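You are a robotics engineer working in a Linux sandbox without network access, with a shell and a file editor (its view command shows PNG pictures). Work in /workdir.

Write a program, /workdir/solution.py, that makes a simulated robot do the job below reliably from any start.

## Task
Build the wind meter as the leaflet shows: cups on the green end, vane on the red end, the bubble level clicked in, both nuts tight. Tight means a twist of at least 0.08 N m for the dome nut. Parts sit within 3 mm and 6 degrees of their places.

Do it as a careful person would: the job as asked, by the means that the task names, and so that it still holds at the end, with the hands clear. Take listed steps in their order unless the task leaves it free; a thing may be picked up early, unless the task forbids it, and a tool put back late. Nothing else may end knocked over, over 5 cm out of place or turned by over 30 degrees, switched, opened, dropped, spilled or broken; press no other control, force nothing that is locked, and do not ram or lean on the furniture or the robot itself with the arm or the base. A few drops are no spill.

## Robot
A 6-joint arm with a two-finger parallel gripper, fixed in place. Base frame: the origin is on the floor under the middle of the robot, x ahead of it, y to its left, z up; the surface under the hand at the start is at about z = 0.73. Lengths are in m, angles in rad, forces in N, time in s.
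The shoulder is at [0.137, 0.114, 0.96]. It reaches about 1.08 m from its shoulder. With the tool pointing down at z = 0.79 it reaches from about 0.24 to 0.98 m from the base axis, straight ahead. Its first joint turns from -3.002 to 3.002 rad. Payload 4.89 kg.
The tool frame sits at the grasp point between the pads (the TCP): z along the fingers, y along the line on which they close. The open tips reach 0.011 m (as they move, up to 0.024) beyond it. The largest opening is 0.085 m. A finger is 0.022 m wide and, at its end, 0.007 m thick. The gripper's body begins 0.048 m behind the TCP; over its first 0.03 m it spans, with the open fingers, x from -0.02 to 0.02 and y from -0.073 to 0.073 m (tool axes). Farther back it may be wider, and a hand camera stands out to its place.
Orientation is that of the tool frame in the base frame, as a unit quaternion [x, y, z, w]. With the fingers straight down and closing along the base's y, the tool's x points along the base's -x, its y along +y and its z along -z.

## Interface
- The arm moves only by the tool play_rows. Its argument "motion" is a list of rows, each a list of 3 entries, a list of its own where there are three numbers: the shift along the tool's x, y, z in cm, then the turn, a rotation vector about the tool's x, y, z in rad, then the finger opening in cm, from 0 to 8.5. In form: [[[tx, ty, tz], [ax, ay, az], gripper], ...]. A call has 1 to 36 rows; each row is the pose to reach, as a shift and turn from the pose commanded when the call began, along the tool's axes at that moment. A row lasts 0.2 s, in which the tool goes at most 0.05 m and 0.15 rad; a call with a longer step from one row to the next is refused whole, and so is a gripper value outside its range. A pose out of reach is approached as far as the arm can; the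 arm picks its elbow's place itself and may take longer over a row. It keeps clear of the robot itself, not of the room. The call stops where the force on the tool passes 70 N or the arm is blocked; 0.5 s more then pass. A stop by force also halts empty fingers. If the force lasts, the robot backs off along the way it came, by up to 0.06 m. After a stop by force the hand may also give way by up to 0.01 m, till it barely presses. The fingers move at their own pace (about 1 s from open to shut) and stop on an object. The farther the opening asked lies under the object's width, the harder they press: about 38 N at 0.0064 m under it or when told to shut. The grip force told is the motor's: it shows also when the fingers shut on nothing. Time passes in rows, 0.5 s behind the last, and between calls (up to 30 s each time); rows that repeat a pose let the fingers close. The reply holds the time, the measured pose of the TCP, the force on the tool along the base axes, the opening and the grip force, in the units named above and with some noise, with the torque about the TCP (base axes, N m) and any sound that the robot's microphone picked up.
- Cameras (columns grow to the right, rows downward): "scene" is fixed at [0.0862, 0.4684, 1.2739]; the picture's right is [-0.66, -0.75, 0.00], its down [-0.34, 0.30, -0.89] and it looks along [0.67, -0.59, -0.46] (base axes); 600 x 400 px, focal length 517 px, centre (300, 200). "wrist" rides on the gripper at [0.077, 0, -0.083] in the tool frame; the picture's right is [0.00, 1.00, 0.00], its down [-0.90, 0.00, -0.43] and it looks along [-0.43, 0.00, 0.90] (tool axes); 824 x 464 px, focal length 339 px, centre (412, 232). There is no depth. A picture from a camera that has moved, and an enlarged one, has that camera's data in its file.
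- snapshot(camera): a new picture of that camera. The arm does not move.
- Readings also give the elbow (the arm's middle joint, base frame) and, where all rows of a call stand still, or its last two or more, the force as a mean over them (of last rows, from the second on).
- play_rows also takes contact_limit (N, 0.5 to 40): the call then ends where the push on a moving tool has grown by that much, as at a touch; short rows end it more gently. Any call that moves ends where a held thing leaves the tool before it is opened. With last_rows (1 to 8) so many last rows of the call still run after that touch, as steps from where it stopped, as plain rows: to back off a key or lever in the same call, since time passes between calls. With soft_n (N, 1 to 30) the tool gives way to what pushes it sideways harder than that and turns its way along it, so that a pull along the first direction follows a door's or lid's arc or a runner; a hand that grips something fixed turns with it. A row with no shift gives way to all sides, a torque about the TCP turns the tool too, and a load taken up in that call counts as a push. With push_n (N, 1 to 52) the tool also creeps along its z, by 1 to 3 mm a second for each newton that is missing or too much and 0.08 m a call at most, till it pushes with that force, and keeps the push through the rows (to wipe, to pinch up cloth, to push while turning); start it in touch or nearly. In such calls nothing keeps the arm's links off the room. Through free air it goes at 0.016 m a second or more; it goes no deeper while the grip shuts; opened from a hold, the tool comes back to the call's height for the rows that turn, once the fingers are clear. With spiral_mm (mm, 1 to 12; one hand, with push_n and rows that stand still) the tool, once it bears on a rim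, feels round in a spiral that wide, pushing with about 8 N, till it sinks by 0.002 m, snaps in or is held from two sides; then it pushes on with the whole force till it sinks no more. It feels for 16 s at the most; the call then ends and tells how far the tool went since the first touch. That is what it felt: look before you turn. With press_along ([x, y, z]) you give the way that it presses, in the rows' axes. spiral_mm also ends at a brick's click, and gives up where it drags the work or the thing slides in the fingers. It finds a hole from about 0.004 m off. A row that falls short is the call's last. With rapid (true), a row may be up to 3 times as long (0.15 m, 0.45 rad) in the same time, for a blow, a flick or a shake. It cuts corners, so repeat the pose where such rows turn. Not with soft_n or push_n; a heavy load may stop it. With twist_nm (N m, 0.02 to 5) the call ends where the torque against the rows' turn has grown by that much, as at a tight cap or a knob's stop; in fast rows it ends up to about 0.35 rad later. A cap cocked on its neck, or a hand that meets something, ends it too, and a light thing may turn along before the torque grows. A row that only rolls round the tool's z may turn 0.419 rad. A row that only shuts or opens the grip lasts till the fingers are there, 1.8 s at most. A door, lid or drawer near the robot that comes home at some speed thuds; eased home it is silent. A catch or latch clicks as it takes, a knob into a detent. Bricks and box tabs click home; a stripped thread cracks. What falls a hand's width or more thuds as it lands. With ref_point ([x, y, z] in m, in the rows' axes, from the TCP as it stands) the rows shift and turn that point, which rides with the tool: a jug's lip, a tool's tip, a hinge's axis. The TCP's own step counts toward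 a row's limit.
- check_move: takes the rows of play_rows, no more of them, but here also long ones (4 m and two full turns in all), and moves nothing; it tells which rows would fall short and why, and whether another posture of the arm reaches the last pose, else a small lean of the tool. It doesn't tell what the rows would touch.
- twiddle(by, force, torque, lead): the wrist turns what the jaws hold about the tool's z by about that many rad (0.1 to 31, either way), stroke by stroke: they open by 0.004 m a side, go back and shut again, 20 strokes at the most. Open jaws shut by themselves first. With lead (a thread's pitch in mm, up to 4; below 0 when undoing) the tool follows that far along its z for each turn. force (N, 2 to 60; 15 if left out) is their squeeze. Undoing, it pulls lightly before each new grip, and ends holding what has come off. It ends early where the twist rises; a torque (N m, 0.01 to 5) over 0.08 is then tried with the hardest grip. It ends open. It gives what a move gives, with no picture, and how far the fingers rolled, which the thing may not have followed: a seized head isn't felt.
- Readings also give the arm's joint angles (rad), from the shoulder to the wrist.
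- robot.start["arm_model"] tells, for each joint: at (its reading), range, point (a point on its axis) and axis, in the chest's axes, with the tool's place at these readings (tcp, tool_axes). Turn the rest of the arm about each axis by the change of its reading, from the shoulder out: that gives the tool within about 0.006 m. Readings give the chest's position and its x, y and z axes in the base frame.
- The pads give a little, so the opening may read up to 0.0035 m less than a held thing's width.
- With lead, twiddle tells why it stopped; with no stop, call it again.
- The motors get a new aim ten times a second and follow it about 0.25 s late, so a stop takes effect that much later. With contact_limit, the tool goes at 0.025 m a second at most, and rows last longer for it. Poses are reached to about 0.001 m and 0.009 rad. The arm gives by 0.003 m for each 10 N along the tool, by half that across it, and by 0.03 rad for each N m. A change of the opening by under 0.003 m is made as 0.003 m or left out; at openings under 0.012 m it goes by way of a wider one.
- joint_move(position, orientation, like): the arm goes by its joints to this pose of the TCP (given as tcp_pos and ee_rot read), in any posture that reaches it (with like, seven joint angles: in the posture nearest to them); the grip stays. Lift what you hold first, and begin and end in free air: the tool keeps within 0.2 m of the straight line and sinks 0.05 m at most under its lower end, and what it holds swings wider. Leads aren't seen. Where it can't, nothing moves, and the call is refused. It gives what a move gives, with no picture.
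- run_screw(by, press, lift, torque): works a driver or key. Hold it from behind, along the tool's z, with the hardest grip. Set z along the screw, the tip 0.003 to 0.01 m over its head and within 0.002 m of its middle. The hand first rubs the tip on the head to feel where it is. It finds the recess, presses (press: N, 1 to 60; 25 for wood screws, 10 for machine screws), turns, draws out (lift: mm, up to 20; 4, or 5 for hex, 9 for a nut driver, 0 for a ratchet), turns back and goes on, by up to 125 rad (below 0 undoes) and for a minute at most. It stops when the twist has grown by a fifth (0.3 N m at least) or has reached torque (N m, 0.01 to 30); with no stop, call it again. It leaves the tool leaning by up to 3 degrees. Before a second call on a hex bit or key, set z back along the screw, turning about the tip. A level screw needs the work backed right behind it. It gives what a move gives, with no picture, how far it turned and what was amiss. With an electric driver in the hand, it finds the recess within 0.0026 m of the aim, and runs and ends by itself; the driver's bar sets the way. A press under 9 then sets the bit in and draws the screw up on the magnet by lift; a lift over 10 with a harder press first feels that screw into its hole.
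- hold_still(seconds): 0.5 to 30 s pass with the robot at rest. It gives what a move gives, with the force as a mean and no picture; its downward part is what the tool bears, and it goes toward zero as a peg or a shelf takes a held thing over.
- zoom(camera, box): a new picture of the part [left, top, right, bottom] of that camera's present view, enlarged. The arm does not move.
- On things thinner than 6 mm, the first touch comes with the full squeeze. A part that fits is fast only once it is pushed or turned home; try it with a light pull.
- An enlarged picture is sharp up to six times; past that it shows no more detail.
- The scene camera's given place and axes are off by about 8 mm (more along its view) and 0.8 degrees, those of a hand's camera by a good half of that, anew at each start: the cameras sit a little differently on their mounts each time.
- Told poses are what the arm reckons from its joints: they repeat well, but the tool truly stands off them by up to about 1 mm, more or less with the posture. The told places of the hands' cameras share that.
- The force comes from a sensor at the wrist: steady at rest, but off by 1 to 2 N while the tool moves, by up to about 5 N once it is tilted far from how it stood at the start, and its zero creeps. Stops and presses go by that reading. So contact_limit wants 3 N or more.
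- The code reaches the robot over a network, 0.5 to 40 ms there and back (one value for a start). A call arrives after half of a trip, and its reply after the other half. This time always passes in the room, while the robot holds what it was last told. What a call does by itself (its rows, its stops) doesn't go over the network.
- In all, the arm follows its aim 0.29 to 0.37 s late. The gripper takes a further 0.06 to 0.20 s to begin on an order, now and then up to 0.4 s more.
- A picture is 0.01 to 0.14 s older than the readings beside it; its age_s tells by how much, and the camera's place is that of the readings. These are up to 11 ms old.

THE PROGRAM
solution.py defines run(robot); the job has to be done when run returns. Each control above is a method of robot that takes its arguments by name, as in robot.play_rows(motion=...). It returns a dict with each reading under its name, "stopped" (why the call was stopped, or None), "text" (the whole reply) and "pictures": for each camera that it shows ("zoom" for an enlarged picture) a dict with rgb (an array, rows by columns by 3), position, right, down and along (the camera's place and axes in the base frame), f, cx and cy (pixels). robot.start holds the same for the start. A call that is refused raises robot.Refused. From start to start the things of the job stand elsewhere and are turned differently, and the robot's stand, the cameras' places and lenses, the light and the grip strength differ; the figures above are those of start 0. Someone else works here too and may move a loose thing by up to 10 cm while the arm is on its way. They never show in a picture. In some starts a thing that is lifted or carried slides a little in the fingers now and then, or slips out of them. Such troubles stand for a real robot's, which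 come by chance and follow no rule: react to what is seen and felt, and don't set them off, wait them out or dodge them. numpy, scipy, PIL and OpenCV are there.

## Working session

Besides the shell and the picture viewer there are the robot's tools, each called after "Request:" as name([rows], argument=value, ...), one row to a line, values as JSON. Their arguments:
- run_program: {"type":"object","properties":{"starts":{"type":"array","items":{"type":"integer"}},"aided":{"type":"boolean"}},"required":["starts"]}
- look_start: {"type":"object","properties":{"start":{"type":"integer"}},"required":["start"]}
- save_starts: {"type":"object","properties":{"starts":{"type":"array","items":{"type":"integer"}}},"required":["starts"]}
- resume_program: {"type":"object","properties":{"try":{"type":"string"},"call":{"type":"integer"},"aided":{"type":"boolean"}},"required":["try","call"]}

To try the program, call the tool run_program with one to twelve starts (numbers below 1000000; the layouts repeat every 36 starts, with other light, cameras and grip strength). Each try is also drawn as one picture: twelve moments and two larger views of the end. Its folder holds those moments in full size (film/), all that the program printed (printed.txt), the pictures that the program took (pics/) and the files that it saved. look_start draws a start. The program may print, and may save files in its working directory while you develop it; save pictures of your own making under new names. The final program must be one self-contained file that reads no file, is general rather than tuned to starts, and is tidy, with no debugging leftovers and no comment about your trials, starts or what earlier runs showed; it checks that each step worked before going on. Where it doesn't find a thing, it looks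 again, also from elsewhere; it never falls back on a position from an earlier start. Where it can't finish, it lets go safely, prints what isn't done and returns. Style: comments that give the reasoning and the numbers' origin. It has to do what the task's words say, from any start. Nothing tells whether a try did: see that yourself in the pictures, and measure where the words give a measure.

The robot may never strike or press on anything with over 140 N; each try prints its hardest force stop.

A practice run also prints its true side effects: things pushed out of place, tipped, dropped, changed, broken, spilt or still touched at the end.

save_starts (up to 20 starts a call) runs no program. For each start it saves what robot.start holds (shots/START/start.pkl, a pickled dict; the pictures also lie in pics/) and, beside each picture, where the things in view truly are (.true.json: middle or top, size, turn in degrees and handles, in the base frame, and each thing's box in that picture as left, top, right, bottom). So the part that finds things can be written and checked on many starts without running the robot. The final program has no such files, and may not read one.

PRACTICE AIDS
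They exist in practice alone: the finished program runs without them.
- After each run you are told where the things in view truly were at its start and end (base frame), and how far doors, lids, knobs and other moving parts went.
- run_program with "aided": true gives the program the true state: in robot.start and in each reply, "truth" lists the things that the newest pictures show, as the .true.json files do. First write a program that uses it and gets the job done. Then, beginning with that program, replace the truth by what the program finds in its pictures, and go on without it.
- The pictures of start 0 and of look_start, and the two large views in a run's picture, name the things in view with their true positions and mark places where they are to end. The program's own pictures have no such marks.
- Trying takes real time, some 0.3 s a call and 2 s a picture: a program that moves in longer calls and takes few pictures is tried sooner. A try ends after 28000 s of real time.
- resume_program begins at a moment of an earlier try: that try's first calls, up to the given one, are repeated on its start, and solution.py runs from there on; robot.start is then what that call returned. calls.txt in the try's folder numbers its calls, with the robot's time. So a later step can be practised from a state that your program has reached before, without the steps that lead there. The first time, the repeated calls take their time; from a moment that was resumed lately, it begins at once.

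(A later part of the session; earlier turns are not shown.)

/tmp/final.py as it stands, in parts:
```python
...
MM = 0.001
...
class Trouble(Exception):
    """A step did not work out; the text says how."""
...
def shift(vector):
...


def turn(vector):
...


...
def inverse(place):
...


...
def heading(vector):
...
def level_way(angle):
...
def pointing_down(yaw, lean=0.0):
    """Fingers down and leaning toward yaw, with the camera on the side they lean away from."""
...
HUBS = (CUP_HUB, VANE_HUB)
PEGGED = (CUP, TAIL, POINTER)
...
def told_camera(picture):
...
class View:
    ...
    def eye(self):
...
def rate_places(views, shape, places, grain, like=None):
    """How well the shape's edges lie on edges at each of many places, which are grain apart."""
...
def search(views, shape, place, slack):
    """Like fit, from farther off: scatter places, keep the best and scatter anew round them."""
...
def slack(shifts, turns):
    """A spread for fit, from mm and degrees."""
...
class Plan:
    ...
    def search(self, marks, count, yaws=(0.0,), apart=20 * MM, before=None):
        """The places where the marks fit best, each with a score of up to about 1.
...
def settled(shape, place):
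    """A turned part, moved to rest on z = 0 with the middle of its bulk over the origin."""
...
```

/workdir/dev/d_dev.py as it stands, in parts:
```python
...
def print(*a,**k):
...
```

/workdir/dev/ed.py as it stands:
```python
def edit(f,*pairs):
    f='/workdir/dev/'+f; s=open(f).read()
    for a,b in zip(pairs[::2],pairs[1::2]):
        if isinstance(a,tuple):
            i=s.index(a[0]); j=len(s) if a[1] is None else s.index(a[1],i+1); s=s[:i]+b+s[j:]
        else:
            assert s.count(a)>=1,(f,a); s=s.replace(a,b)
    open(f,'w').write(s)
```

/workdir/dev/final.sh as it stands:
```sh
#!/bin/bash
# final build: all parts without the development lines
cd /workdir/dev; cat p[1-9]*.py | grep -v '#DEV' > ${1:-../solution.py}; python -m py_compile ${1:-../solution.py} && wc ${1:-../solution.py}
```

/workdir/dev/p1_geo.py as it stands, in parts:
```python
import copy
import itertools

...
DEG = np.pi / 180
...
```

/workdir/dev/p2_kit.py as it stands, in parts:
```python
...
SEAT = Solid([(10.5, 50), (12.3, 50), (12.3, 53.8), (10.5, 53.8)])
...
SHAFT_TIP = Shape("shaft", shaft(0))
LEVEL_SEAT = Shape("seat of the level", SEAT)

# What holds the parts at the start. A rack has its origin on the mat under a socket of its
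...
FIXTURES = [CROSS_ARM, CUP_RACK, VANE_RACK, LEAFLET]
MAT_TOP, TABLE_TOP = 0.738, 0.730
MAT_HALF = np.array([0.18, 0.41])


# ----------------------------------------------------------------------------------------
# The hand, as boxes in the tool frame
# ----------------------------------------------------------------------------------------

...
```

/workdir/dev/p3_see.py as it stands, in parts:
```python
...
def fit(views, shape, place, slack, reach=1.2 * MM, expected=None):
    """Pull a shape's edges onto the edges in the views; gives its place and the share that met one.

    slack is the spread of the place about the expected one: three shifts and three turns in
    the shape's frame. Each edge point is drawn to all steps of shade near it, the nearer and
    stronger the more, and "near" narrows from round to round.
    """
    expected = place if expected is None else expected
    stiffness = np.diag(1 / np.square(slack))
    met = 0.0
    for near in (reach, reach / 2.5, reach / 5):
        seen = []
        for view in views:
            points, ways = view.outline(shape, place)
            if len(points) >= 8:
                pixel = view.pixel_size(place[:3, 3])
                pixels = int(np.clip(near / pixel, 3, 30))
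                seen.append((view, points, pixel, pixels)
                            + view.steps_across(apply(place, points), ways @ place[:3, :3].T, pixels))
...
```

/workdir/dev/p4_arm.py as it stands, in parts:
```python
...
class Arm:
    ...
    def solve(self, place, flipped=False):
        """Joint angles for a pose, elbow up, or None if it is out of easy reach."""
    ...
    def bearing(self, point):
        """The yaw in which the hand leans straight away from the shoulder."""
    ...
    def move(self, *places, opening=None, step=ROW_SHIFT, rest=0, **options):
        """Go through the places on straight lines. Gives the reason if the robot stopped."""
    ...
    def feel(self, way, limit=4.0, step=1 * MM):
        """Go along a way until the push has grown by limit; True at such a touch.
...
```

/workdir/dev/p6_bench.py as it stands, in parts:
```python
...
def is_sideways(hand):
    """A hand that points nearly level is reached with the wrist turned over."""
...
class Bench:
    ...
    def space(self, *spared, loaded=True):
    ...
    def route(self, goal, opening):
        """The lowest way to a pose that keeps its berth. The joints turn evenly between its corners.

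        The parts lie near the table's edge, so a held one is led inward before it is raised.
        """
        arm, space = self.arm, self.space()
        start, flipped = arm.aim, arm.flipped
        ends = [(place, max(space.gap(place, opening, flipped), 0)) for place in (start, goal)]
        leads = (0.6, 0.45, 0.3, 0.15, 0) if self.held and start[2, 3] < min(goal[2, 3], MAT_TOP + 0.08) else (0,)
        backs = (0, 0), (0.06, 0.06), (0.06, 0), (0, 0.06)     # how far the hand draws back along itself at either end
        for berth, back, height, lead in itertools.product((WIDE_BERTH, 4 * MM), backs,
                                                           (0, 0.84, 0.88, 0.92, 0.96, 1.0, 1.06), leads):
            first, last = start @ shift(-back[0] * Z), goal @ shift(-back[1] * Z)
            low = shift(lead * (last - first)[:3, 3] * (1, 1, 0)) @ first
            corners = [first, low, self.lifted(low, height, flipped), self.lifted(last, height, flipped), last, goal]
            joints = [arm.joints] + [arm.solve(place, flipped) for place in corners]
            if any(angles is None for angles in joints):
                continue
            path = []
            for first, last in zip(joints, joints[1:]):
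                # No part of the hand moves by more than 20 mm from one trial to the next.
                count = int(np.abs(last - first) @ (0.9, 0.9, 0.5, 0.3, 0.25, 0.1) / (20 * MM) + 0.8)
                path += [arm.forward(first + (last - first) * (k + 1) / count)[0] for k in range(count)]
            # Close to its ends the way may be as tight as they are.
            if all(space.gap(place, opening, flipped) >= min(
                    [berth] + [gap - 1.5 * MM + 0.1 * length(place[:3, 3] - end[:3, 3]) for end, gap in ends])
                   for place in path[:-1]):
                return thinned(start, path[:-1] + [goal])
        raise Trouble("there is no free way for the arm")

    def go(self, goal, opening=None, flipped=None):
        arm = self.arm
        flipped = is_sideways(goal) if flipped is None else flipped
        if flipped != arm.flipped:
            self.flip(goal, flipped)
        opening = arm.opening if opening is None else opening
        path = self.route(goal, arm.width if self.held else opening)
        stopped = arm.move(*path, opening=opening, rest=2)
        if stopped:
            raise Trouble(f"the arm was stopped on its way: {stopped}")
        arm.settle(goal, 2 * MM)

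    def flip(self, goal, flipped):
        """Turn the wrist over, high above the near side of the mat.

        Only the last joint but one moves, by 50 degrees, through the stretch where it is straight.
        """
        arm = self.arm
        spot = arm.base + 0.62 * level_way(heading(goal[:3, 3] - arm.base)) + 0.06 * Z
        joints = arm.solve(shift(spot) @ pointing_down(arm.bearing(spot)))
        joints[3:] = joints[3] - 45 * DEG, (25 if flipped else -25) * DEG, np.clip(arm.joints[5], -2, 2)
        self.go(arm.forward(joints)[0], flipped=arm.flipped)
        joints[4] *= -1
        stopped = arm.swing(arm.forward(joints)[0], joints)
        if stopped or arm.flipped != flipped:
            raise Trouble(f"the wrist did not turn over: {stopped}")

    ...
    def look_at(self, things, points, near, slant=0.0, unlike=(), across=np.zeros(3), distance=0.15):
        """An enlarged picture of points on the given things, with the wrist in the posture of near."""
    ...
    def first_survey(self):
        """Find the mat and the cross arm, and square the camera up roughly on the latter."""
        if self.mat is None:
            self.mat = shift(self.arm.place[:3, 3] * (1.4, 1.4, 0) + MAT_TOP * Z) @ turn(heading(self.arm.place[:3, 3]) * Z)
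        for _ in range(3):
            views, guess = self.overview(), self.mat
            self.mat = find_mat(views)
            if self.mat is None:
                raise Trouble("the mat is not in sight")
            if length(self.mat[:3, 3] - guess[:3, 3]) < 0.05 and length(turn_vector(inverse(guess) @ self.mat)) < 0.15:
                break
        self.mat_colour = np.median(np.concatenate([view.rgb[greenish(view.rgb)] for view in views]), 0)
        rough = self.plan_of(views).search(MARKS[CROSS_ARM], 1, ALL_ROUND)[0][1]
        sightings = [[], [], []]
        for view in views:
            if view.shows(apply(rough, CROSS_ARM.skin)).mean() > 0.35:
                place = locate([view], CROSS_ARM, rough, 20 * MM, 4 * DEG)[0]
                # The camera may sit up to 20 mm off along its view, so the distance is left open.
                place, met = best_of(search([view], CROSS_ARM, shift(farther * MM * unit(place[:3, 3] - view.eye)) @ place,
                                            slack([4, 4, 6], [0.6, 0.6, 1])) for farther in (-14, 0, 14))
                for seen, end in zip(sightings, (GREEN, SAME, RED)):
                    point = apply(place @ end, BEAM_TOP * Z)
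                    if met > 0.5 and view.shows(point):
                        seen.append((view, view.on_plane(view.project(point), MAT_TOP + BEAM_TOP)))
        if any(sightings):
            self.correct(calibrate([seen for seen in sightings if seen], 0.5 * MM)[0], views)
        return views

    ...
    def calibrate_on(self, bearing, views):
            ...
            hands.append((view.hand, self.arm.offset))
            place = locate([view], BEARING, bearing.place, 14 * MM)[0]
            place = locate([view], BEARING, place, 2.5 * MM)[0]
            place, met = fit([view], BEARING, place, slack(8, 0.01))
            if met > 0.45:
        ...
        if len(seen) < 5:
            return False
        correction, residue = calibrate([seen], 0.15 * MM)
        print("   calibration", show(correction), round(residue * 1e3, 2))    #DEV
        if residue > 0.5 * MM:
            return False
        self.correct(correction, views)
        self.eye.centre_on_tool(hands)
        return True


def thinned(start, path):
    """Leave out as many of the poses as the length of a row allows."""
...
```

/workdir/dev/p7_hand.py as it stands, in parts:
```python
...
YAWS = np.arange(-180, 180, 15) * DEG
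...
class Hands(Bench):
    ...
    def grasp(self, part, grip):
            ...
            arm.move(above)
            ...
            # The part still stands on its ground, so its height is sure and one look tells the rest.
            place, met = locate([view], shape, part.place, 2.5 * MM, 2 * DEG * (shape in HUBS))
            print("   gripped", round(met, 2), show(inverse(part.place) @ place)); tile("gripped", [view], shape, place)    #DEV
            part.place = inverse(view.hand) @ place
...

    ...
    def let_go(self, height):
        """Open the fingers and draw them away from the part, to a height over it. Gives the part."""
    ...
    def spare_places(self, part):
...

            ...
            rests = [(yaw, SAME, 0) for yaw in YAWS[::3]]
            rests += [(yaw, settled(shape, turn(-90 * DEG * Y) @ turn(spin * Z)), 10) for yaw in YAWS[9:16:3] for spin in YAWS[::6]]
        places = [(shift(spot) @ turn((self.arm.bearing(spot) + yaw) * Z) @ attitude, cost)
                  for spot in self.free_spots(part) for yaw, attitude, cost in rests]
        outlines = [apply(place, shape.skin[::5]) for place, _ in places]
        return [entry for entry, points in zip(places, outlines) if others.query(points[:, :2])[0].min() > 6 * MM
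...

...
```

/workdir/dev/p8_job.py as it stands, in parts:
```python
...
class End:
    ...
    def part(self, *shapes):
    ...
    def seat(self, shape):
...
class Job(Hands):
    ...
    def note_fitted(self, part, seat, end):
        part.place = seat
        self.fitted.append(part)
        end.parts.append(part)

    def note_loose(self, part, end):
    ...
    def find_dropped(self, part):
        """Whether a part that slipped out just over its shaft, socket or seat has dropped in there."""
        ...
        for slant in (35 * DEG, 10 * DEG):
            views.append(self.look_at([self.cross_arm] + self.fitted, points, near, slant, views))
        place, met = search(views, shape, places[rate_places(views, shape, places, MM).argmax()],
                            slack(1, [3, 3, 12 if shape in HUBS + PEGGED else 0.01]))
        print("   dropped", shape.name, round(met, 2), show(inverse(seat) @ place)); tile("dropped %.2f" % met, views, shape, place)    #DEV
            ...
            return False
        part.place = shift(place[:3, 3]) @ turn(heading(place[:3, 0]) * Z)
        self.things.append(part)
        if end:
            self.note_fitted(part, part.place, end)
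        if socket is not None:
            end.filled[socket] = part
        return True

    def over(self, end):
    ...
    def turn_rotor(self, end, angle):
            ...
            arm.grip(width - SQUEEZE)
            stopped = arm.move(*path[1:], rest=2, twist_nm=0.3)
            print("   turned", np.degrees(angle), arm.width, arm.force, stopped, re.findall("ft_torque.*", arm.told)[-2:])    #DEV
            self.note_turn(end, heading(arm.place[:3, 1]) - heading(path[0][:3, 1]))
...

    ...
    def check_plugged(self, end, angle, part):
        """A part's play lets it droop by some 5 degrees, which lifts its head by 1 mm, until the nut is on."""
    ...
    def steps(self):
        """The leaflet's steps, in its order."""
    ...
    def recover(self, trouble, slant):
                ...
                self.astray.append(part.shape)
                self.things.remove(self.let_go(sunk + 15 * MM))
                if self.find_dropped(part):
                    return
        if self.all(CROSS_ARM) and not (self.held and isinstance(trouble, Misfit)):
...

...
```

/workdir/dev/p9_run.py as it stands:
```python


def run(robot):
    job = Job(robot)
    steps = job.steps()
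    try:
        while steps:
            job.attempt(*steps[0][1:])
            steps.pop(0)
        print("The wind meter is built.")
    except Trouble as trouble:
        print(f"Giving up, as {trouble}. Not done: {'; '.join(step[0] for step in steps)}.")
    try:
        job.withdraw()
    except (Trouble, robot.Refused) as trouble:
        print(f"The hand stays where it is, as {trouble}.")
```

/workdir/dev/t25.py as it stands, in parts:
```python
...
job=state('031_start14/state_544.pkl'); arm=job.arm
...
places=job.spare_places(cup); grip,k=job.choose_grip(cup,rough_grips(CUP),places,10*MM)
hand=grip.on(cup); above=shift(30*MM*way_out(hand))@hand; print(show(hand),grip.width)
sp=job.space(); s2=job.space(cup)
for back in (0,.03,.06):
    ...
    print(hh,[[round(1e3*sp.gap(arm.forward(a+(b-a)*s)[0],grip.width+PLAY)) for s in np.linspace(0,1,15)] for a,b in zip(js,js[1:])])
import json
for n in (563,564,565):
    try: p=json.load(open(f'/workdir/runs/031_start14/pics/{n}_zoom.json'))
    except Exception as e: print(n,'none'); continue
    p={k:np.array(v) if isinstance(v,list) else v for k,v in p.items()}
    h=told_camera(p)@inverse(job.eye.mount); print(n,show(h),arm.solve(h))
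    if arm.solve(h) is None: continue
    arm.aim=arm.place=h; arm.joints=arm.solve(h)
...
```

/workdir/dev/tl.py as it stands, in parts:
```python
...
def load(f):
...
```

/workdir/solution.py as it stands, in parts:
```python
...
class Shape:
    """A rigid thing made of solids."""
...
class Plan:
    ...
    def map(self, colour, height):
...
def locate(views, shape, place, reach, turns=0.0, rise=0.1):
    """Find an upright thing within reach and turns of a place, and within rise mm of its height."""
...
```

```bash
cd /workdir/dev && mkdir -p ../bak31 && cp p*.py ../bak31/ && python - <<'EOF'
exec(open('ed.py').read())
edit('p6_bench.py',
'''        """The lowest way to a pose that keeps its berth. The joints turn evenly between its corners.
''','''        """The lowest way to a pose that keeps its berth, or None. The joints turn evenly between its corners.
''',
('''                return thinned(start, path[:-1] + [goal])
''','''        stopped = arm.move(*path, opening=opening, rest=2)'''),
'''                return thinned(start, path[:-1] + [goal])
        return None

    def aloft(self, goal):
        """A pose high above the near side of the mat, toward a goal."""
        spot = self.arm.base + 0.62 * level_way(heading(goal[:3, 3] - self.arm.base)) + 0.06 * Z
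        return shift(spot) @ pointing_down(self.arm.bearing(spot))

    def go(self, goal, opening=None, flipped=None, detour=True):
        arm = self.arm
        flipped = is_sideways(goal) if flipped is None else flipped
        if flipped != arm.flipped:
            self.flip(goal, flipped)
        opening = arm.opening if opening is None else opening
        path = self.route(goal, arm.width if self.held else opening)
        if path is None and detour and not flipped:
            # There may be no single way out of one nook and into another.
            self.go(self.aloft(goal), detour=False)
            path = self.route(goal, arm.width if self.held else opening)
        if path is None:
            raise Trouble("there is no free way for the arm")
''',
'''        """Turn the wrist over, high above the near side of the mat.
''','''        """Turn the wrist over, aloft.
''',
'''        spot = arm.base + 0.62 * level_way(heading(goal[:3, 3] - arm.base)) + 0.06 * Z
        joints = arm.solve(shift(spot) @ pointing_down(arm.bearing(spot)))
''','''        joints = arm.solve(self.aloft(goal))
''',
'''        if self.mat is None:
            self.mat = shift(self.arm.place''','''        if self.mat is None:    # the scene camera did not show it, so the search starts ahead of the hand
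            self.mat = shift(self.arm.place''')
edit('p8_job.py',
'''            return False
        middle = shift(seat[:3, 3] + travel / 2 * Z)''','''            return False
        if shape in PEGGED:
            end.filled[socket] = part
            self.note_fitted(part, seat, end)
            self.check_plugged(end, socket, part)
            return True
        middle = shift(seat[:3, 3] + travel / 2 * Z)''',
'''self.look_at([self.cross_arm] + self.fitted, points, near, slant, views))
        place, met = search(views, shape, places[rate_places(views, shape, places, MM).argmax()],
                            slack(1, [3, 3, 12 if shape in HUBS + PEGGED else 0.01]))''',
'''self.look_at([part, self.cross_arm] + self.fitted, points, near, slant, views))
        place, met = search(views, shape, places[rate_places(views, shape, places, MM).argmax()],
                            slack(1, [3, 3, 12 if shape in HUBS else 0.01]))''',
'''        part.place = shift(place[:3, 3]) @ turn(heading(place[:3, 0]) * Z)
        self.things.append(part)
        if end:
            self.note_fitted(part, part.place, end)
        if socket is not None:
            end.filled[socket] = part
        return True
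''','''        part.place, part.score = shift(place[:3, 3]) @ turn(heading(place[:3, 0]) * Z), 1.0
        if end:
            self.note_fitted(part, part.place, end)
        return True
''',
'''                self.things.remove(self.let_go(sunk + 15 * MM))
                if self.find_dropped(part):
''','''                if self.find_dropped(self.let_go(sunk + 15 * MM)):
''',
'''        part.place = seat
        self.fitted.append(part)
        end.parts.append(part)
''','''        part.place, part.score = seat, 1.0
        self.fitted.append(part)
        end.parts.append(part)
''')
EOF
grep -n "route(" p*.py; sed -n '/def find_dropped/,/def over/p' p8_job.py; python - <<'EOF'
import re
s=open('/workdir/dev/t25.py').read()
s=s[:s.index("sp=job.space()")]+'''
import json
p={k:np.array(v) if isinstance(v,list) else v for k,v in json.load(open('/workdir/runs/031_start14/pics/821_zoom.json')).items()}
h=told_camera(p)@inverse(job.eye.mount); arm.aim=arm.place=h; arm.joints=arm.solve(h)
print(job.route(above,.016)); a=job.aloft(above); print(len(job.route(a,.085)))
arm.aim=arm.place=a; arm.joints=arm.solve(a); print(len(job.route(above,.016)))
'''
open('/workdir/dev/t27.py','w').write(s)
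EOF
time python t27.py | tail -3
```

```text
p6_bench.py:83:    def route(self, goal, opening):
p6_bench.py:124:        path = self.route(goal, arm.width if self.held else opening)
p6_bench.py:128:            path = self.route(goal, arm.width if self.held else opening)
    def find_dropped(self, part):
        """Whether a part that slipped out just over its shaft, socket or seat has dropped in there."""
        shape = part.shape
        seats = [(self.level_seat(), 3 * MM, None, None)] * (shape is LEVEL)
        for end in self.ends:
            seats += [(end.rotor[0].place @ socket_at(angle), 5 * MM, end, angle) for angle in end.free_sockets(shape)]
            if shape in end.heights:
                lowest = shift(end.tip - 5 * MM * Z) if shape in (BEARING, NUT) else end.seat(shape)
                seats.append((lowest, end.tip[2] + 6 * MM - lowest[2, 3], end, None))
        seat, travel, end, socket = min(seats, key=lambda entry: length((entry[0] - part.place)[:2, 3]))
        if length((seat - part.place)[:2, 3]) > 10 * MM:
            return False
        if shape in PEGGED:
            end.filled[socket] = part
            self.note_fitted(part, seat, end)
            self.check_plugged(end, socket, part)
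            return True
        middle = shift(seat[:3, 3] + travel / 2 * Z) @ turn(heading(part.place[:3, 0]) * Z)
        places = spread(middle, (shift, Z, travel / 2 + MM, MM), (shift, X, 3 * MM, MM), (shift, Y, 3 * MM, MM))
        points, views = np.r_[apply(places[0], shape.skin), apply(places[-1], shape.skin)], []
        near = shift(part.middle + 50 * MM * Z) @ pointing_down(self.arm.bearing(part.middle))
        for slant in (35 * DEG, 10 * DEG):
            views.append(self.look_at([part, self.cross_arm] + self.fitted, points, near, slant, views))
        place, met = search(views, shape, places[rate_places(views, shape, places, MM).argmax()],
                            slack(1, [3, 3, 12 if shape in HUBS else 0.01]))
        print("   dropped", shape.name, round(met, 2), show(inverse(seat) @ place)); tile("dropped %.2f" % met, views, shape, place)    #DEV
        if met < 0.42:
            return False
        part.place, part.score = shift(place[:3, 3]) @ turn(heading(place[:3, 0]) * Z), 1.0
        if end:
            self.note_fitted(part, part.place, end)
        return True

    def over(self, end):
None
10
28
real	0m15.345s
user	0m12.791s
sys	0m2.698s
```

```bash
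cd /workdir/runs && for d in 02[3-9]_* 03*_*; do [ -f $d/log.txt ] && echo "$d: $(grep -h '^Trouble' $d/log.txt | sort | uniq -c | tr -s ' ' | tr '\n' ';' | cut -c1-330) $(grep -c '## done' $d/log.txt)"; done
```

```text
023_start8:  6 Trouble: the ball bearing is not home; 0
024_start8:  1
025_start8:  5 Trouble: the wind cup is not where it was; 0
026_start6:  3 Trouble: the ball bearing is not where it was; 3 Trouble: there is no free way for the arm; 0
026_start8:  6 Trouble: there is no free way for the arm; 0
027_start6:  1 Trouble: a hub binds on the shaft; 1 Trouble: the ball bearing did not stay on its shaft; 1 Trouble: the speed sensor is not where it was; 4 Trouble: the vane hub is not in sight; 0
027_start8:  1 Trouble: a hub binds on the shaft; 1 Trouble: the ball bearing did not stay on its shaft; 4 Trouble: the vane hub is not in sight; 0
028_start6:  6 Trouble: the dome nut is not in sight; 3 Trouble: the wind cup does not go into its place; 0
028_start8:  1
029_start1:  1 Trouble: the tall housing is not where it was; 1
029_start16:  1 Trouble: the fingers missed the speed sensor; 1
029_start4:  1 Trouble: the bubble level is not where it was; 6 Trouble: the tip of a shaft is not where it was; 0
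029_start7:  1 Trouble: the bubble level does not click in; 5 Trouble: the bubble level is not in sight; 0
030_start10:  1
030_start4:  1
030_start7:  1 Trouble: the ball bearing did not stay on its shaft; 4 Trouble: the ball bearing is not where it was; 1 Trouble: the part slipped out of the fingers; 0
030_start9:  2 Trouble: the part slipped out of the fingers; 2 Trouble: the wind cup does not go into its place; 6 Trouble: there is no place to look at the dome nut from; 0
031_start14:  5 Trouble: dropped by the harness; 8 Trouble: there is no free way for the arm; 0
031_start2:  8 Trouble: dropped by the harness; 7 Trouble: the vane tail is not in sight; 0
031_start7:  1 Trouble: the part slipped out of the fingers; 1
031_start9:  1
```

```bash
cd /workdir/dev && python - <<'EOF'
exec(open('ed.py').read())
edit('p1_geo.py','import copy\n','''"""Build the wind meter in the leaflet's order: bubble level, sensors, housings, bearings, hubs,
cups, tail and pointer, nuts.

Every thing is modelled as a few solids. Colours in pictures from above propose where it is, and
its edges in enlarged pictures fix that to a few tenths of a millimetre, after the hand camera has
been calibrated on a bearing. The last millimetres of each move go by feel. Each step checks its
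result; after a trouble the bench is looked over anew and the step is tried again.

Lengths are in m and angles in rad unless they are said to be in mm or degrees. A "place" or "hand"
is a pose in the base frame, the latter that of the tool.
"""
import copy
''')
edit('p2_kit.py',
'''MAT_TOP, TABLE_TOP = 0.738, 0.730
MAT_HALF = np.array([0.18, 0.41])
''','''MAT_TOP, TABLE_TOP = 0.738, 0.730   # the kit lies on a green mat, 8 mm thick and 0.36 by 0.82 m
MAT_HALF = np.array([0.18, 0.41])
''',
'''# The hand, as boxes in the tool frame
''','''# The hand, as boxes in the tool frame (mm), from the robot's data and its pictures
''')
edit('p3_see.py',
'''    stronger the more, and "near" narrows from round to round.
    """
''','''    stronger the more, and "near" narrows from round to round.

    The share, called met below, is about 0.5 to 0.9 for a true fit, and lower for black on black.
    Chance edges alone give up to about 0.3, so the limits put on it lie between the two.
    """
''')
edit('p7_hand.py',
'''            rests += [(yaw, settled(shape, turn(-90 * DEG * Y) @ turn(spin * Z)), 10) for yaw in YAWS[9:16:3] for spin in YAWS[::6]]
''','''            rests += [(yaw, settled(shape, turn(-90 * DEG * Y) @ turn(spin * Z)), 10) for yaw in YAWS[9:16:3] for spin in YAWS[::6]]
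        if part is self.held:   # as a last resort, just as it hangs
            rests.append((0, settled(shape, turn(-self.arm.bearing(self.arm.place[:3, 3]) * Z) @ self.arm.place @ part.place), 50))
''')
edit('p9_run.py','''            steps.pop(0)
''','''            print(f"Done: {steps.pop(0)[0]}.")
''')
EOF
sed -n '/def spare_places/,/def set_down/p' p7_hand.py; cat t15.py | head -80
```

```text
    def spare_places(self, part):
        """Ways for a part to rest at a free spot of the mat, each with how unwelcome it is.

        A round one stands upright or else lies with its top toward the robot, which can then set it up.
        """
        shape, others = part.shape, cKDTree(self.space(part).points[:, :2])
        if shape in PEGGED:
            rolls = {CUP: (90, 65, 115, 140, 40, -90), TAIL: (90, -90), POINTER: (75, -75, 105, -105)}[shape]
            rests = [(yaw, lying(shape, roll * DEG), 2 * rank) for rank, roll in enumerate(rolls) for yaw in YAWS[::3]]
        else:
            rests = [(yaw, SAME, 0) for yaw in YAWS[::3]]
            rests += [(yaw, settled(shape, turn(-90 * DEG * Y) @ turn(spin * Z)), 10) for yaw in YAWS[9:16:3] for spin in YAWS[::6]]
        if part is self.held:   # as a last resort, just as it hangs
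            rests.append((0, settled(shape, turn(-self.arm.bearing(self.arm.place[:3, 3]) * Z) @ self.arm.place @ part.place), 50))
        places = [(shift(spot) @ turn((self.arm.bearing(spot) + yaw) * Z) @ attitude, cost)
                  for spot in self.free_spots(part) for yaw, attitude, cost in rests]
        outlines = [apply(place, shape.skin[::5]) for place, _ in places]
        return [entry for entry, points in zip(places, outlines) if others.query(points[:, :2])[0].min() > 6 * MM
                and (np.abs(apply(inverse(self.mat), points)[:, :2]) < MAT_HALF - 15 * MM).all()]

    def set_down(self, place):
"""offline smoke test of the planning: perfect robot, stubbed vision"""
exec(open('/workdir/dev/tl.py').read())
import re,traceback,builtins
VERB='-v' in sys.argv
def print(*a,**k):
    if VERB or str(a[0]).startswith(('==','Trouble','   bring','   turned','!!','   lay','   drag [')): builtins.print(*[x for x in a],**k)
def tile(*a,**k): pass
def dump_held(*a): pass
def locate(views,shape,place,*a,**k): return place,.9
def fit(views,shape,place,*a,**k): return place,.9
search=fit
def rate_places(views,shape,places,*a,**k):
    r=np.zeros(len(places)); r[len(places)//2 if shape is not NUT else 7]=1; return r
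class Fake:
    class Refused(Exception): pass
    def __init__(s,n):
        s.start=start_of(n); s.P=pose(Rotation.from_quat(s.start['ee_rot']).as_matrix(),s.start['tcp_pos']); s.flip=False; s.w=.085; s.cmd=.085; s.n=0; s.t=0; s.pics=0
        s.mount=inverse(s.P)@told_camera(s.start['pictures']['wrist']); s.j=np.array(s.start['joint angles']); s.tw=0
    def reply(s,**k):
        s.n+=1
        return dict(dict(tcp_pos=s.P[:3,3].copy(),ee_rot=Rotation.from_matrix(s.P[:3,:3]).as_quat(),ft_force=[0,0,0],grip_width=s.w,text='snap',stopped=None),**{'joint angles':s.j},**k)
    def setp(s,P):
        s.P=P; j=s.arm.solve(P,s.flip)
        if j is None: print('!! out of reach',show(P),s.flip)
        else:
            if np.abs(j-s.j[s.arm.real]).max()>1 and not s.jump: print('!! joint jump',j,s.j[s.arm.real])
            s.j=s.j.copy(); s.j[s.arm.real]=j
        s.jump=False
    jump=False
    def play_rows(s,motion,**k):
        P0=s.P; last=SAME; assert len(motion)<=36
        for t,a,g in motion:
            M=pose(turn(a)[:3,:3],np.array(t)/100); d=inverse(last)@M; last=M
            assert length(d[:3,3])<=.05 and length(turn_vector(d))<=.15,show(d); assert 0<=g<=8.5
            s.setp(P0@M); s.t+=.2
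        g/=100; s.t+=.6
        if abs(g-s.cmd)>1e-6:
            s.w=max(g+.007,.006)-(.001 if g==0 else 0) if g<s.cmd and length(last[:3,3])<1e-6 else g; s.cmd=g
        return s.reply()
    def zoom(s,camera,box):
        C=s.P@s.mount; s.pics+=1; s.n+=1
        return dict(pictures=dict(zoom=dict(rgb=np.zeros((20,30,3),np.uint8),position=C[:3,3],right=C[:3,0],down=C[:3,1],along=C[:3,2],f=339,cx=15,cy=10)))
    def joint_move(s,position,orientation,like):
        s.flip=like[s.arm.real[4]]<0; s.jump=True; s.setp(pose(Rotation.from_quat(orientation).as_matrix(),position)); return s.reply()
    def twiddle(s,**k):
        s.tw+=1; s.w=s.cmd=.032; return s.reply(**{'fingers rolled':19,'stopped':None if s.tw%2 else 'twist'})
for n in [int(a) for a in sys.argv[1:] if a[0]!='-']:
    rb=Fake(n); job=Job(rb); rb.arm=job.arm; cor,job.mat,things=pickle.load(open(f'/tmp/k{n}.pkl','rb'))
    job.things=[Thing(SH[a],b) for a,b in things]
    job.things += [Thing(BEARING_STAND, raised(t.place, -ORIGIN_HEIGHT[BEARING])) for t in job.all(BEARING)]
    for t in job.things:
        if t.shape in PEGGED and job.holders(t): t.place=shift([*t.place[:2,3],.7645])@turn(heading(t.place[:3,0])*Z)
    for end in job.ends: end.tip = apply(job.cross_arm.place @ end.offset, end.top * Z)
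    job.survey_again=lambda s=0: job.overview(s)
    def drag(part,job=job):
        Hands.drag_clear(job,part); part.place=shift((job.arm.place[:3,3]-apply(part.place,BOWL))*(1,1,0))@part.place
    job.drag_clear=drag
    job.lower=lambda seat,*a,job=job: job.arm.move(job.hand_for(seat))
    def bh(end,job=job,st={}):
        Job.bearing_height(job,end); st[id(end)]=st.get(id(end),0)+1; return [.036,.003,0][min(st[id(end)],3)-1]
    job.bearing_height=bh
    job.overview(); t0=time.time(); print('==',n,[round(np.degrees(np.arctan2(t.place[2,1],t.place[2,2]))) for t in job.all(CUP)])
    try:
        for st in job.steps()[1:]:
            t1=time.time(); job.attempt(*st[1:]); print('#',st[0],rb.n,round(rb.t),round(time.time()-t1,1))
            if time.time()-t1>15: print('!! slow',st[0],round(time.time()-t1))
        job.withdraw()
    except Exception: print('!!',st[0],traceback.format_exc()[-700:])
    print('== calls',rb.n,'pics',rb.pics,'t',round(rb.t),'cpu',round(time.time()-t0))
```

```bash
cd /workdir/dev && (python t15.py 4 8 > /tmp/s1.txt 2>&1 & python t26.py A 7 > /tmp/s2.txt 2>&1; python t26.py B 9 >> /tmp/s2.txt 2>&1; wait); cut -c1-200 /tmp/s1.txt; cut -c1-200 /tmp/s2.txt; ./final.sh
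```

```text
== 4 [86, 127, 80]
   turned -75.0 0.042 [0 0 0] None []
   lay nearer wind cup [878.52 288.46 741.32 143.7   -7.47 127.24] [671.73 -16.62 742.78 165.79 -12.66  90.  ] [ 834.37  328.12  766.5  -164.01   -3.   -160.56]
   turned -135.0 0.042 [0 0 0] None []
   turned 29.87362008568142 0.042 [0 0 0] None []
== calls 649 pics 154 t 839 cpu 57
== 8 [0, 28, 114]
   lay nearer wind cup [765.87 121.25 750.   100.21  -2.6   28.44] [ 656.2  -119.67  747.99  -23.96   -7.49   65.  ] [ 747.51  180.26  768.73 -130.82    1.67 -153.51]
   turned -90.0 0.042 [0 0 0] None []
   turned 25.960903192794508 0.042 [0 0 0] None []
== calls 636 pics 154 t 797 cpu 59
== 7 [93, 92, 45]
== drop bubble level
Trouble: dropped
== drop speed sensor
Trouble: dropped
== drop tall housing
Trouble: dropped
== drop ball bearing
Trouble: dropped
   lay nearer vane hub [ 948.63 -283.97  737.99   84.36   -0.     -0.  ] [673.34  -0.98 738.    77.28   0.     0.  ] [ 947.16 -282.92  764.8   144.36   10.    180.  ]
== drop vane hub
Trouble: dropped
== drop cup hub
Trouble: dropped
== drop wind cup
Trouble: dropped
   turned -90.0 0.042 [0 0 0] None []
   lay nearer wind cup [1013.04  168.36  747.39   85.72   12.62   45.28] [725.99 -12.87 742.78 167.28 -12.66  90.  ] [1005.74  194.23  760.1    78.71   24.95  150.51]
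   turned -119.99999999999999 0.042 [0 0 0] None []
== drop vane tail
Trouble: dropped
   turned 37.17632965138806 0.042 [0 0 0] None []
== drop dome nut
Trouble: dropped
== calls 765 pics 192 t 967 cpu 62
== 9 [0, 0, 122]
== drop direction sensor
Trouble: dropped
== drop short housing
Trouble: dropped
== drop vane hub
Trouble: dropped
== drop cup hub
Trouble: dropped
== drop wind cup
Trouble: dropped
   turned -90.0 0.042 [0 0 0] None []
== drop vane pointer
Trouble: dropped
   turned 50.143182570558494 0.042 [0 0 0] None []
== drop dome nut
Trouble: dropped
== calls 620 pics 160 t 738 cpu 43
  2582  17414 135567 ../solution.py
```

```bash
cd /workdir && cat > dev/chk.py <<'EOF'
import ast,builtins,symtable,re,sys
src=open('/workdir/solution.py').read(); tree=ast.parse(src)
top=symtable.symtable(src,'s','exec'); G={s.get_name() for s in top.get_symbols() if s.is_assigned() or s.is_imported() or s.is_namespace()}
used=set()
def walk(t):
    for s in t.get_symbols():
        if s.is_referenced() and (s.is_global() or t is top):
            used.add(s.get_name())
            if s.get_name() not in G and not hasattr(builtins,s.get_name()): print('undefined',s.get_name(),t.get_name())
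        if t.get_type()=='function' and s.is_local() and not s.is_referenced() and not s.is_parameter() and s.get_name()!='_' and not any(s.get_name() in [x.get_name() for x in c.get_symbols()] for c in t.get_children()): print('unused local',s.get_name(),t.get_name())
    for c in t.get_children(): walk(c)
walk(top); print('unused globals',G-used)
attrs={n.attr for n in ast.walk(tree) if isinstance(n,ast.Attribute) and isinstance(n.ctx,ast.Load)}
print('unused methods',[f.name for c in tree.body if isinstance(c,ast.ClassDef) for f in c.body if isinstance(f,ast.FunctionDef) and f.name not in attrs and f.name[0]!='_'])
print('longest',max(map(len,src.split('\n'))), 'prints',re.findall(r'print\(.*',src))
EOF
python dev/chk.py
```

```text
unused local face skin
unused local right edge_maps
unused local down edge_maps
unused local move spread
unused local axis spread
unused local layer search
unused local yaws likely_places
unused local turns proposals
unused local correction misses
unused local axis stands
unused local width round_grips
unused local tips round_grips
unused local width stem_grips
unused local middle stem_grips
unused local tips tipping_grips
unused local middle tipping_grips
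unused local space choose_seat
unused local disc hunt
unused local met grasp
unused local others spare_places
unused local yaw drag_clear
unused local stopped turn_rotor
unused local middle bring_near
unused local inward bring_near
unused local way bring_near
unused local veer bring_near
unused local turned bring_near
unused local tips centre_housing
unused local others stand_in_socket
unused globals {'LEVEL_SEAT', 'run', 'BOSS_WIDTH'}
unused methods []
longest 132 prints ['print(f"Trouble: {trouble}")', 'print(f"Done: {steps.pop(0)[0]}.")', 'print("The wind meter is built.")', 'print(f"Giving up, as {trouble}. Not done: {\'; \'.join(step[0] for step in steps)}.")', 'print(f"The hand stays where it is, as {trouble}.")']
```

```bash
cd /workdir/dev && python - <<'EOF'
exec(open('ed.py').read())
edit('p7_hand.py','place, met = locate([view], shape, part.place, 2.5 * MM, 2 * DEG * (shape in HUBS))','place = locate([view], shape, part.place, 2.5 * MM, 2 * DEG * (shape in HUBS))[0]',
'print("   gripped", round(met, 2), ','print("   gripped", ')
edit('p8_job.py','stopped = arm.move(*path[1:], rest=2, twist_nm=0.3)','arm.move(*path[1:], rest=2, twist_nm=0.3)','arm.force, stopped, re.findall("ft_torque.*"','arm.force, re.findall("ft_torque.*"')
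edit('p2_kit.py','LEVEL_SEAT = Shape("seat of the level", SEAT)\n','')
EOF
grep -n "LEVEL_SEAT\|BOSS_WIDTH" p*.py | cut -c1-120; ./final.sh; awk 'length>126' ../solution.py | wc -l; cp ../solution.py ../final_v1.py
```

```text
p2_kit.py:10:BOSS_WIDTH = 15 * MM        # of the boss that stands on that face
p7_hand.py:48:BOSS_GRIPS = [Grip(pads_on(HUB_FACE + 0.6 * MM, yaw, 0, BOSS_WIDTH), BOSS_WIDTH, 0) for yaw in YAWS]
  2581  17404 135509 ../solution.py
6
```

Request:
run_program(starts=[18,19,20,21])

```text
start 18: the program ran to its end; ended at 1500 s after 668 calls; force stops 0; side effects: none; picture: runs/032_start18/film.png
truly, at the start (base frame, m): cross arm on its foot middle [0.852, -0.063, 0.806], turned -58.0 degrees; speed sensor middle [0.961, 0.149, 0.742], turned -137.0 degrees; tall housing middle [0.669, -0.071, 0.763], turned 169.0 degrees; ball bearing middle [0.703, 0.105, 0.752], turned -90.0 degrees; cup hub middle [0.659, 0.306, 0.749], turned 175.0 degrees; wind cup middle [0.977, 0.192, 0.739], turned 10.0 degrees; wind cup middle [0.855, 0.225, 0.747], turned -161.0 degrees; wind cup middle [0.734, 0.153, 0.744], turned -99.0 degrees; direction sensor middle [0.635, 0.103, 0.742], turned 42.0 degrees; short housing middle [0.678, -0.436, 0.752], turned -107.0 degrees; ball bearing middle [0.703, -0.255, 0.752], turned -90.0 degrees; vane hub middle [0.75, -0.425, 0.749], turned 35.0 degrees; vane tail middle [0.805, -0.34, 0.783], turned -90.0 degrees; vane pointer middle [0.881, -0.317, 0.761], turned -90.0 degrees; dome nut middle [0.65, 0.189, 0.747], turned 19.0 degrees; dome nut middle [0.665, -0.18, 0.747], turned 145.0 degrees
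truly, at the end (base frame, m): cross arm on its foot middle [0.853, -0.065, 0.806], turned -56.0 degrees; tall housing middle [0.789, 0.03, 0.815], turned -27.0 degrees; cup hub middle [0.659, 0.306, 0.749], turned 175.0 degrees; wind cup middle [0.976, 0.192, 0.739], turned 10.0 degrees; wind cup middle [0.856, 0.224, 0.747], turned -161.0 degrees; wind cup middle [0.734, 0.153, 0.744], turned -99.0 degrees; short housing middle [0.916, -0.16, 0.804], turned -75.0 degrees; ball bearing middle [0.907, -0.155, 0.827], turned -104.0 degrees; vane hub middle [0.673, 0.002, 0.749], turned 39.0 degrees; vane tail middle [0.806, -0.34, 0.783], turned -90.0 degrees; vane pointer middle [0.881, -0.317, 0.761], turned -90.0 degrees; dome nut middle [0.65, 0.189, 0.747], turned 19.0 degrees; dome nut middle [0.665, -0.18, 0.747], turned 145.0 degrees; bubble level middle [0.853, -0.065, 0.796], turned -42.0 degrees; right bearing peg middle [0.703, -0.255, 0.745], turned -90.0 degrees
Done: find the parts.
Done: bring the cross arm within reach.
Done: click the bubble level in.
Done: put the speed sensor on.
Done: put the direction sensor on.
Trouble: the tall housing has shifted in the hand
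Trouble: the tall housing is not where it was
Done: put the tall housing on.
Done: put the short housing on.
Done: press the green end's bearing on.
Trouble: the ball bearing did not stay on its shaft
Trouble: the ball bearing is not where it was
Trouble: the ball bearing is not where it was
Trouble: the ball bearing is not where it was
Trouble: the ball bearing is not in sight
Trouble: the ball bearing is not where it was
Trouble: the ball bearing is not where it was
Trouble: the ball bearing is not in sight
Giving up, as the ball bearing is not in sight. Not done: press the red end's bearing on; put the cup hub on; put the vane hub on; plug the first cup in; plug the second cup in; plug the third cup in; plug the tail in; plug the pointer in; turn the cups as drawn; turn the vane as drawn; screw the green end's nut tight; screw the red end's nut tight.

start 19: the program ran to its end; ended at 1402 s after 595 calls; force stops 0; side effects: none; picture: runs/032_start19/film.png
truly, at the start (base frame, m): cross arm on its foot middle [0.723, -0.016, 0.806], turned 94.0 degrees; speed sensor middle [0.813, 0.185, 0.742], turned -17.0 degrees; tall housing middle [0.83, 0.065, 0.763], turned -26.0 degrees; ball bearing middle [0.603, 0.205, 0.752], turned -90.0 degrees; cup hub middle [0.532, 0.236, 0.749], turned -140.0 degrees; wind cup middle [0.854, 0.354, 0.744], turned -89.0 degrees; wind cup middle [0.75, 0.276, 0.764], turned 90.0 degrees; wind cup middle [0.665, 0.311, 0.745], turned -160.0 degrees; direction sensor middle [0.528, -0.201, 0.742], turned 120.0 degrees; short housing middle [0.679, -0.367, 0.752], turned -177.0 degrees; ball bearing middle [0.603, -0.155, 0.752], turned -90.0 degrees; vane hub middle [0.544, -0.08, 0.749], turned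 66.0 degrees; vane tail middle [0.706, -0.24, 0.783], turned -90.0 degrees; vane pointer middle [0.781, -0.217, 0.761], turned -90.0 degrees; dome nut middle [0.557, 0.395, 0.747], turned -5.0 degrees; dome nut middle [0.582, -0.286, 0.747], turned -114.0 degrees
truly, at the end (base frame, m): cross arm on its foot middle [0.719, -0.017, 0.806], turned 94.0 degrees; tall housing middle [0.728, -0.132, 0.815], turned -41.0 degrees; cup hub middle [0.728, -0.131, 0.854], turned 91.0 degrees; wind cup middle [0.768, -0.161, 0.862], turned -29.0 degrees; wind cup middle [0.681, -0.152, 0.86], turned -148.0 degrees; wind cup middle [0.733, -0.081, 0.86], turned 91.0 degrees; short housing middle [0.711, 0.098, 0.804], turned -132.0 degrees; vane hub middle [0.711, 0.097, 0.832], turned 96.0 degrees; vane tail middle [0.717, 0.033, 0.856], turned -84.0 degrees; vane pointer middle [0.707, 0.138, 0.835], turned 96.0 degrees; dome nut middle [0.728, -0.132, 0.875], turned -47.0 degrees; dome nut middle [0.711, 0.098, 0.853], turned -129.0 degrees; bubble level middle [0.719, -0.017, 0.796], turned -67.0 degrees; left bearing peg middle [0.603, 0.205, 0.745], turned -90.0 degrees; green kit board middle [0.698, 0.025, 0.734], turned -90.0 degrees; right bearing peg middle [0.603, -0.155, 0.745], turned -90.0 degrees
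Done: find the parts.
Done: bring the cross arm within reach.
Done: click the bubble level in.
Done: put the speed sensor on.
Done: put the direction sensor on.
Done: put the tall housing on.
Done: put the short housing on.
Done: press the green end's bearing on.
Done: press the red end's bearing on.
Done: put the cup hub on.
Done: put the vane hub on.
Done: plug the first cup in.
Done: plug the second cup in.
Done: plug the third cup in.
Done: plug the tail in.
Done: plug the pointer in.
Done: turn the cups as drawn.
Done: turn the vane as drawn.
Done: screw the green end's nut tight.
Done: screw the red end's nut tight.
The wind meter is built.

start 20: the program ran to its end; ended at 1471 s after 675 calls; force stops 0; side effects: none; picture: runs/032_start20/film.png
truly, at the start (base frame, m): cross arm on its foot middle [0.813, -0.085, 0.806], turned -90.0 degrees; speed sensor middle [0.698, -0.03, 0.742], turned -90.0 degrees; tall housing middle [0.698, 0.033, 0.763], turned -90.0 degrees; ball bearing middle [0.698, 0.095, 0.752], turned -90.0 degrees; cup hub middle [0.629, 0.247, 0.749], turned 174.0 degrees; wind cup middle [0.926, 0.204, 0.745], turned -71.0 degrees; wind cup middle [0.846, 0.166, 0.764], turned 90.0 degrees; wind cup middle [0.784, 0.166, 0.764], turned 89.0 degrees; direction sensor middle [0.624, -0.362, 0.742], turned 7.0 degrees; short housing middle [0.648, -0.031, 0.752], turned -103.0 degrees; ball bearing middle [0.697, -0.265, 0.752], turned -90.0 degrees; vane hub middle [0.74, -0.407, 0.749], turned -93.0 degrees; vane tail middle [0.799, -0.35, 0.783], turned -90.0 degrees; vane pointer middle [0.874, -0.327, 0.761], turned -90.0 degrees; dome nut middle [0.632, -0.085, 0.747], turned 117.0 degrees; dome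 nut middle [0.652, -0.423, 0.747], turned -150.0 degrees
truly, at the end (base frame, m): cross arm on its foot middle [0.811, -0.085, 0.806], turned -90.0 degrees; tall housing middle [0.811, 0.03, 0.815], turned -88.0 degrees; cup hub middle [0.811, 0.03, 0.854], turned 151.0 degrees; wind cup middle [0.771, 0.06, 0.86], turned 151.0 degrees; wind cup middle [0.805, -0.02, 0.86], turned -89.0 degrees; wind cup middle [0.857, 0.049, 0.86], turned 31.0 degrees; short housing middle [0.811, -0.199, 0.804], turned -116.0 degrees; vane hub middle [0.811, -0.2, 0.832], turned -90.0 degrees; vane tail middle [0.812, -0.135, 0.857], turned 90.0 degrees; vane pointer middle [0.811, -0.24, 0.835], turned -90.0 degrees; dome nut middle [0.811, -0.2, 0.853], turned 118.0 degrees; dome nut middle [0.811, 0.03, 0.875], turned -119.0 degrees; bubble level middle [0.811, -0.085, 0.796], turned -44.0 degrees; right bearing peg middle [0.697, -0.265, 0.745], turned -90.0 degrees; left bearing peg middle [0.698, 0.095, 0.745], turned -90.0 degrees; green kit board middle [0.793, -0.085, 0.734], turned -90.0 degrees
Done: find the parts.
Done: bring the cross arm within reach.
Done: click the bubble level in.
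Done: put the speed sensor on.
Done: put the direction sensor on.
Done: put the tall housing on.
Trouble: the short housing is not where it was
Done: put the short housing on.
Done: press the green end's bearing on.
Done: press the red end's bearing on.
Done: put the cup hub on.
Done: put the vane hub on.
Done: plug the first cup in.
Done: plug the second cup in.
Done: plug the third cup in.
Done: plug the tail in.
Done: plug the pointer in.
Done: turn the cups as drawn.
Done: turn the vane as drawn.
Done: screw the green end's nut tight.
Done: screw the red end's nut tight.
The wind meter is built.

start 21: the program ran to its end; ended at 1655 s after 685 calls; force stops 0; side effects: none; picture: runs/032_start21/film.png
truly, at the start (base frame, m): cross arm on its foot middle [0.566, -0.494, 0.806], turned -152.0 degrees; speed sensor middle [0.673, -0.098, 0.742], turned -27.0 degrees; tall housing middle [0.529, -0.223, 0.763], turned 156.0 degrees; ball bearing middle [0.571, -0.281, 0.752], turned -135.0 degrees; cup hub middle [0.636, -0.175, 0.749], turned -89.0 degrees; wind cup middle [0.778, -0.338, 0.749], turned -172.0 degrees; wind cup middle [0.724, -0.334, 0.765], turned 48.0 degrees; wind cup middle [0.682, -0.291, 0.764], turned 45.0 degrees; direction sensor middle [0.481, -0.27, 0.742], turned 22.0 degrees; short housing middle [0.506, -0.711, 0.752], turned -137.0 degrees; ball bearing middle [0.317, -0.536, 0.752], turned -135.0 degrees; vane hub middle [0.199, -0.639, 0.749], turned 169.0 degrees; vane tail middle [0.329, -0.669, 0.783], turned -135.0 degrees; vane pointer middle [0.399, -0.705, 0.761], turned -135.0 degrees; dome nut middle [0.432, -0.353, 0.747], turned -170.0 degrees; dome nut middle [0.218, -0.523, 0.747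], turned -90.0 degrees
truly, at the end (base frame, m): cross arm on its foot middle [0.563, -0.491, 0.806], turned -152.0 degrees; tall housing middle [0.664, -0.439, 0.815], turned 157.0 degrees; cup hub middle [0.664, -0.438, 0.854], turned -153.0 degrees; wind cup middle [0.702, -0.471, 0.86], turned -33.0 degrees; wind cup middle [0.674, -0.389, 0.86], turned 87.0 degrees; wind cup middle [0.617, -0.455, 0.86], turned -153.0 degrees; short housing middle [0.461, -0.545, 0.804], turned -122.0 degrees; vane hub middle [0.461, -0.545, 0.832], turned -152.0 degrees; vane tail middle [0.518, -0.515, 0.856], turned 28.0 degrees; vane pointer middle [0.425, -0.564, 0.835], turned -152.0 degrees; dome nut middle [0.665, -0.438, 0.875], turned -149.0 degrees; dome nut middle [0.461, -0.545, 0.853], turned -114.0 degrees; bubble level middle [0.563, -0.491, 0.796], turned 33.0 degrees; right bearing peg middle [0.317, -0.536, 0.745], turned -135.0 degrees; green kit board middle [0.511, -0.476, 0.734], turned -135.0 degrees; left bearing peg middle [0.571, -0.281, 0.745], turned -135.0 degrees
Done: find the parts.
Done: bring the cross arm within reach.
Done: click the bubble level in.
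Done: put the speed sensor on.
Done: put the direction sensor on.
Done: put the tall housing on.
Done: put the short housing on.
Done: press the green end's bearing on.
Done: press the red end's bearing on.
Done: put the cup hub on.
Done: put the vane hub on.
Trouble: the part slipped out of the fingers
Done: plug the first cup in.
Done: plug the second cup in.
Trouble: the fingers missed the wind cup
Done: plug the third cup in.
Done: plug the tail in.
Done: plug the pointer in.
Done: turn the cups as drawn.
Done: turn the vane as drawn.
Done: screw the green end's nut tight.
Done: screw the red end's nut tight.
The wind meter is built.
```

```bash
cd /workdir/runs/032_start18; ls; ls pics | wc -l; ls film; cat calls.txt | tail -3
```

```text
calls.txt
film
film.png
pics
printed.txt
solution.py
472
00_0s.png
01_62s.png
02_127s.png
03_179s.png
04_228s.png
05_337s.png
06_435s.png
07_598s.png
08_743s.png
09_1089s.png
10_1274s.png
11_1500s.png
666 1491.3 s play_rows
667 1491.3 s zoom
668 1500.5 s play_rows
```

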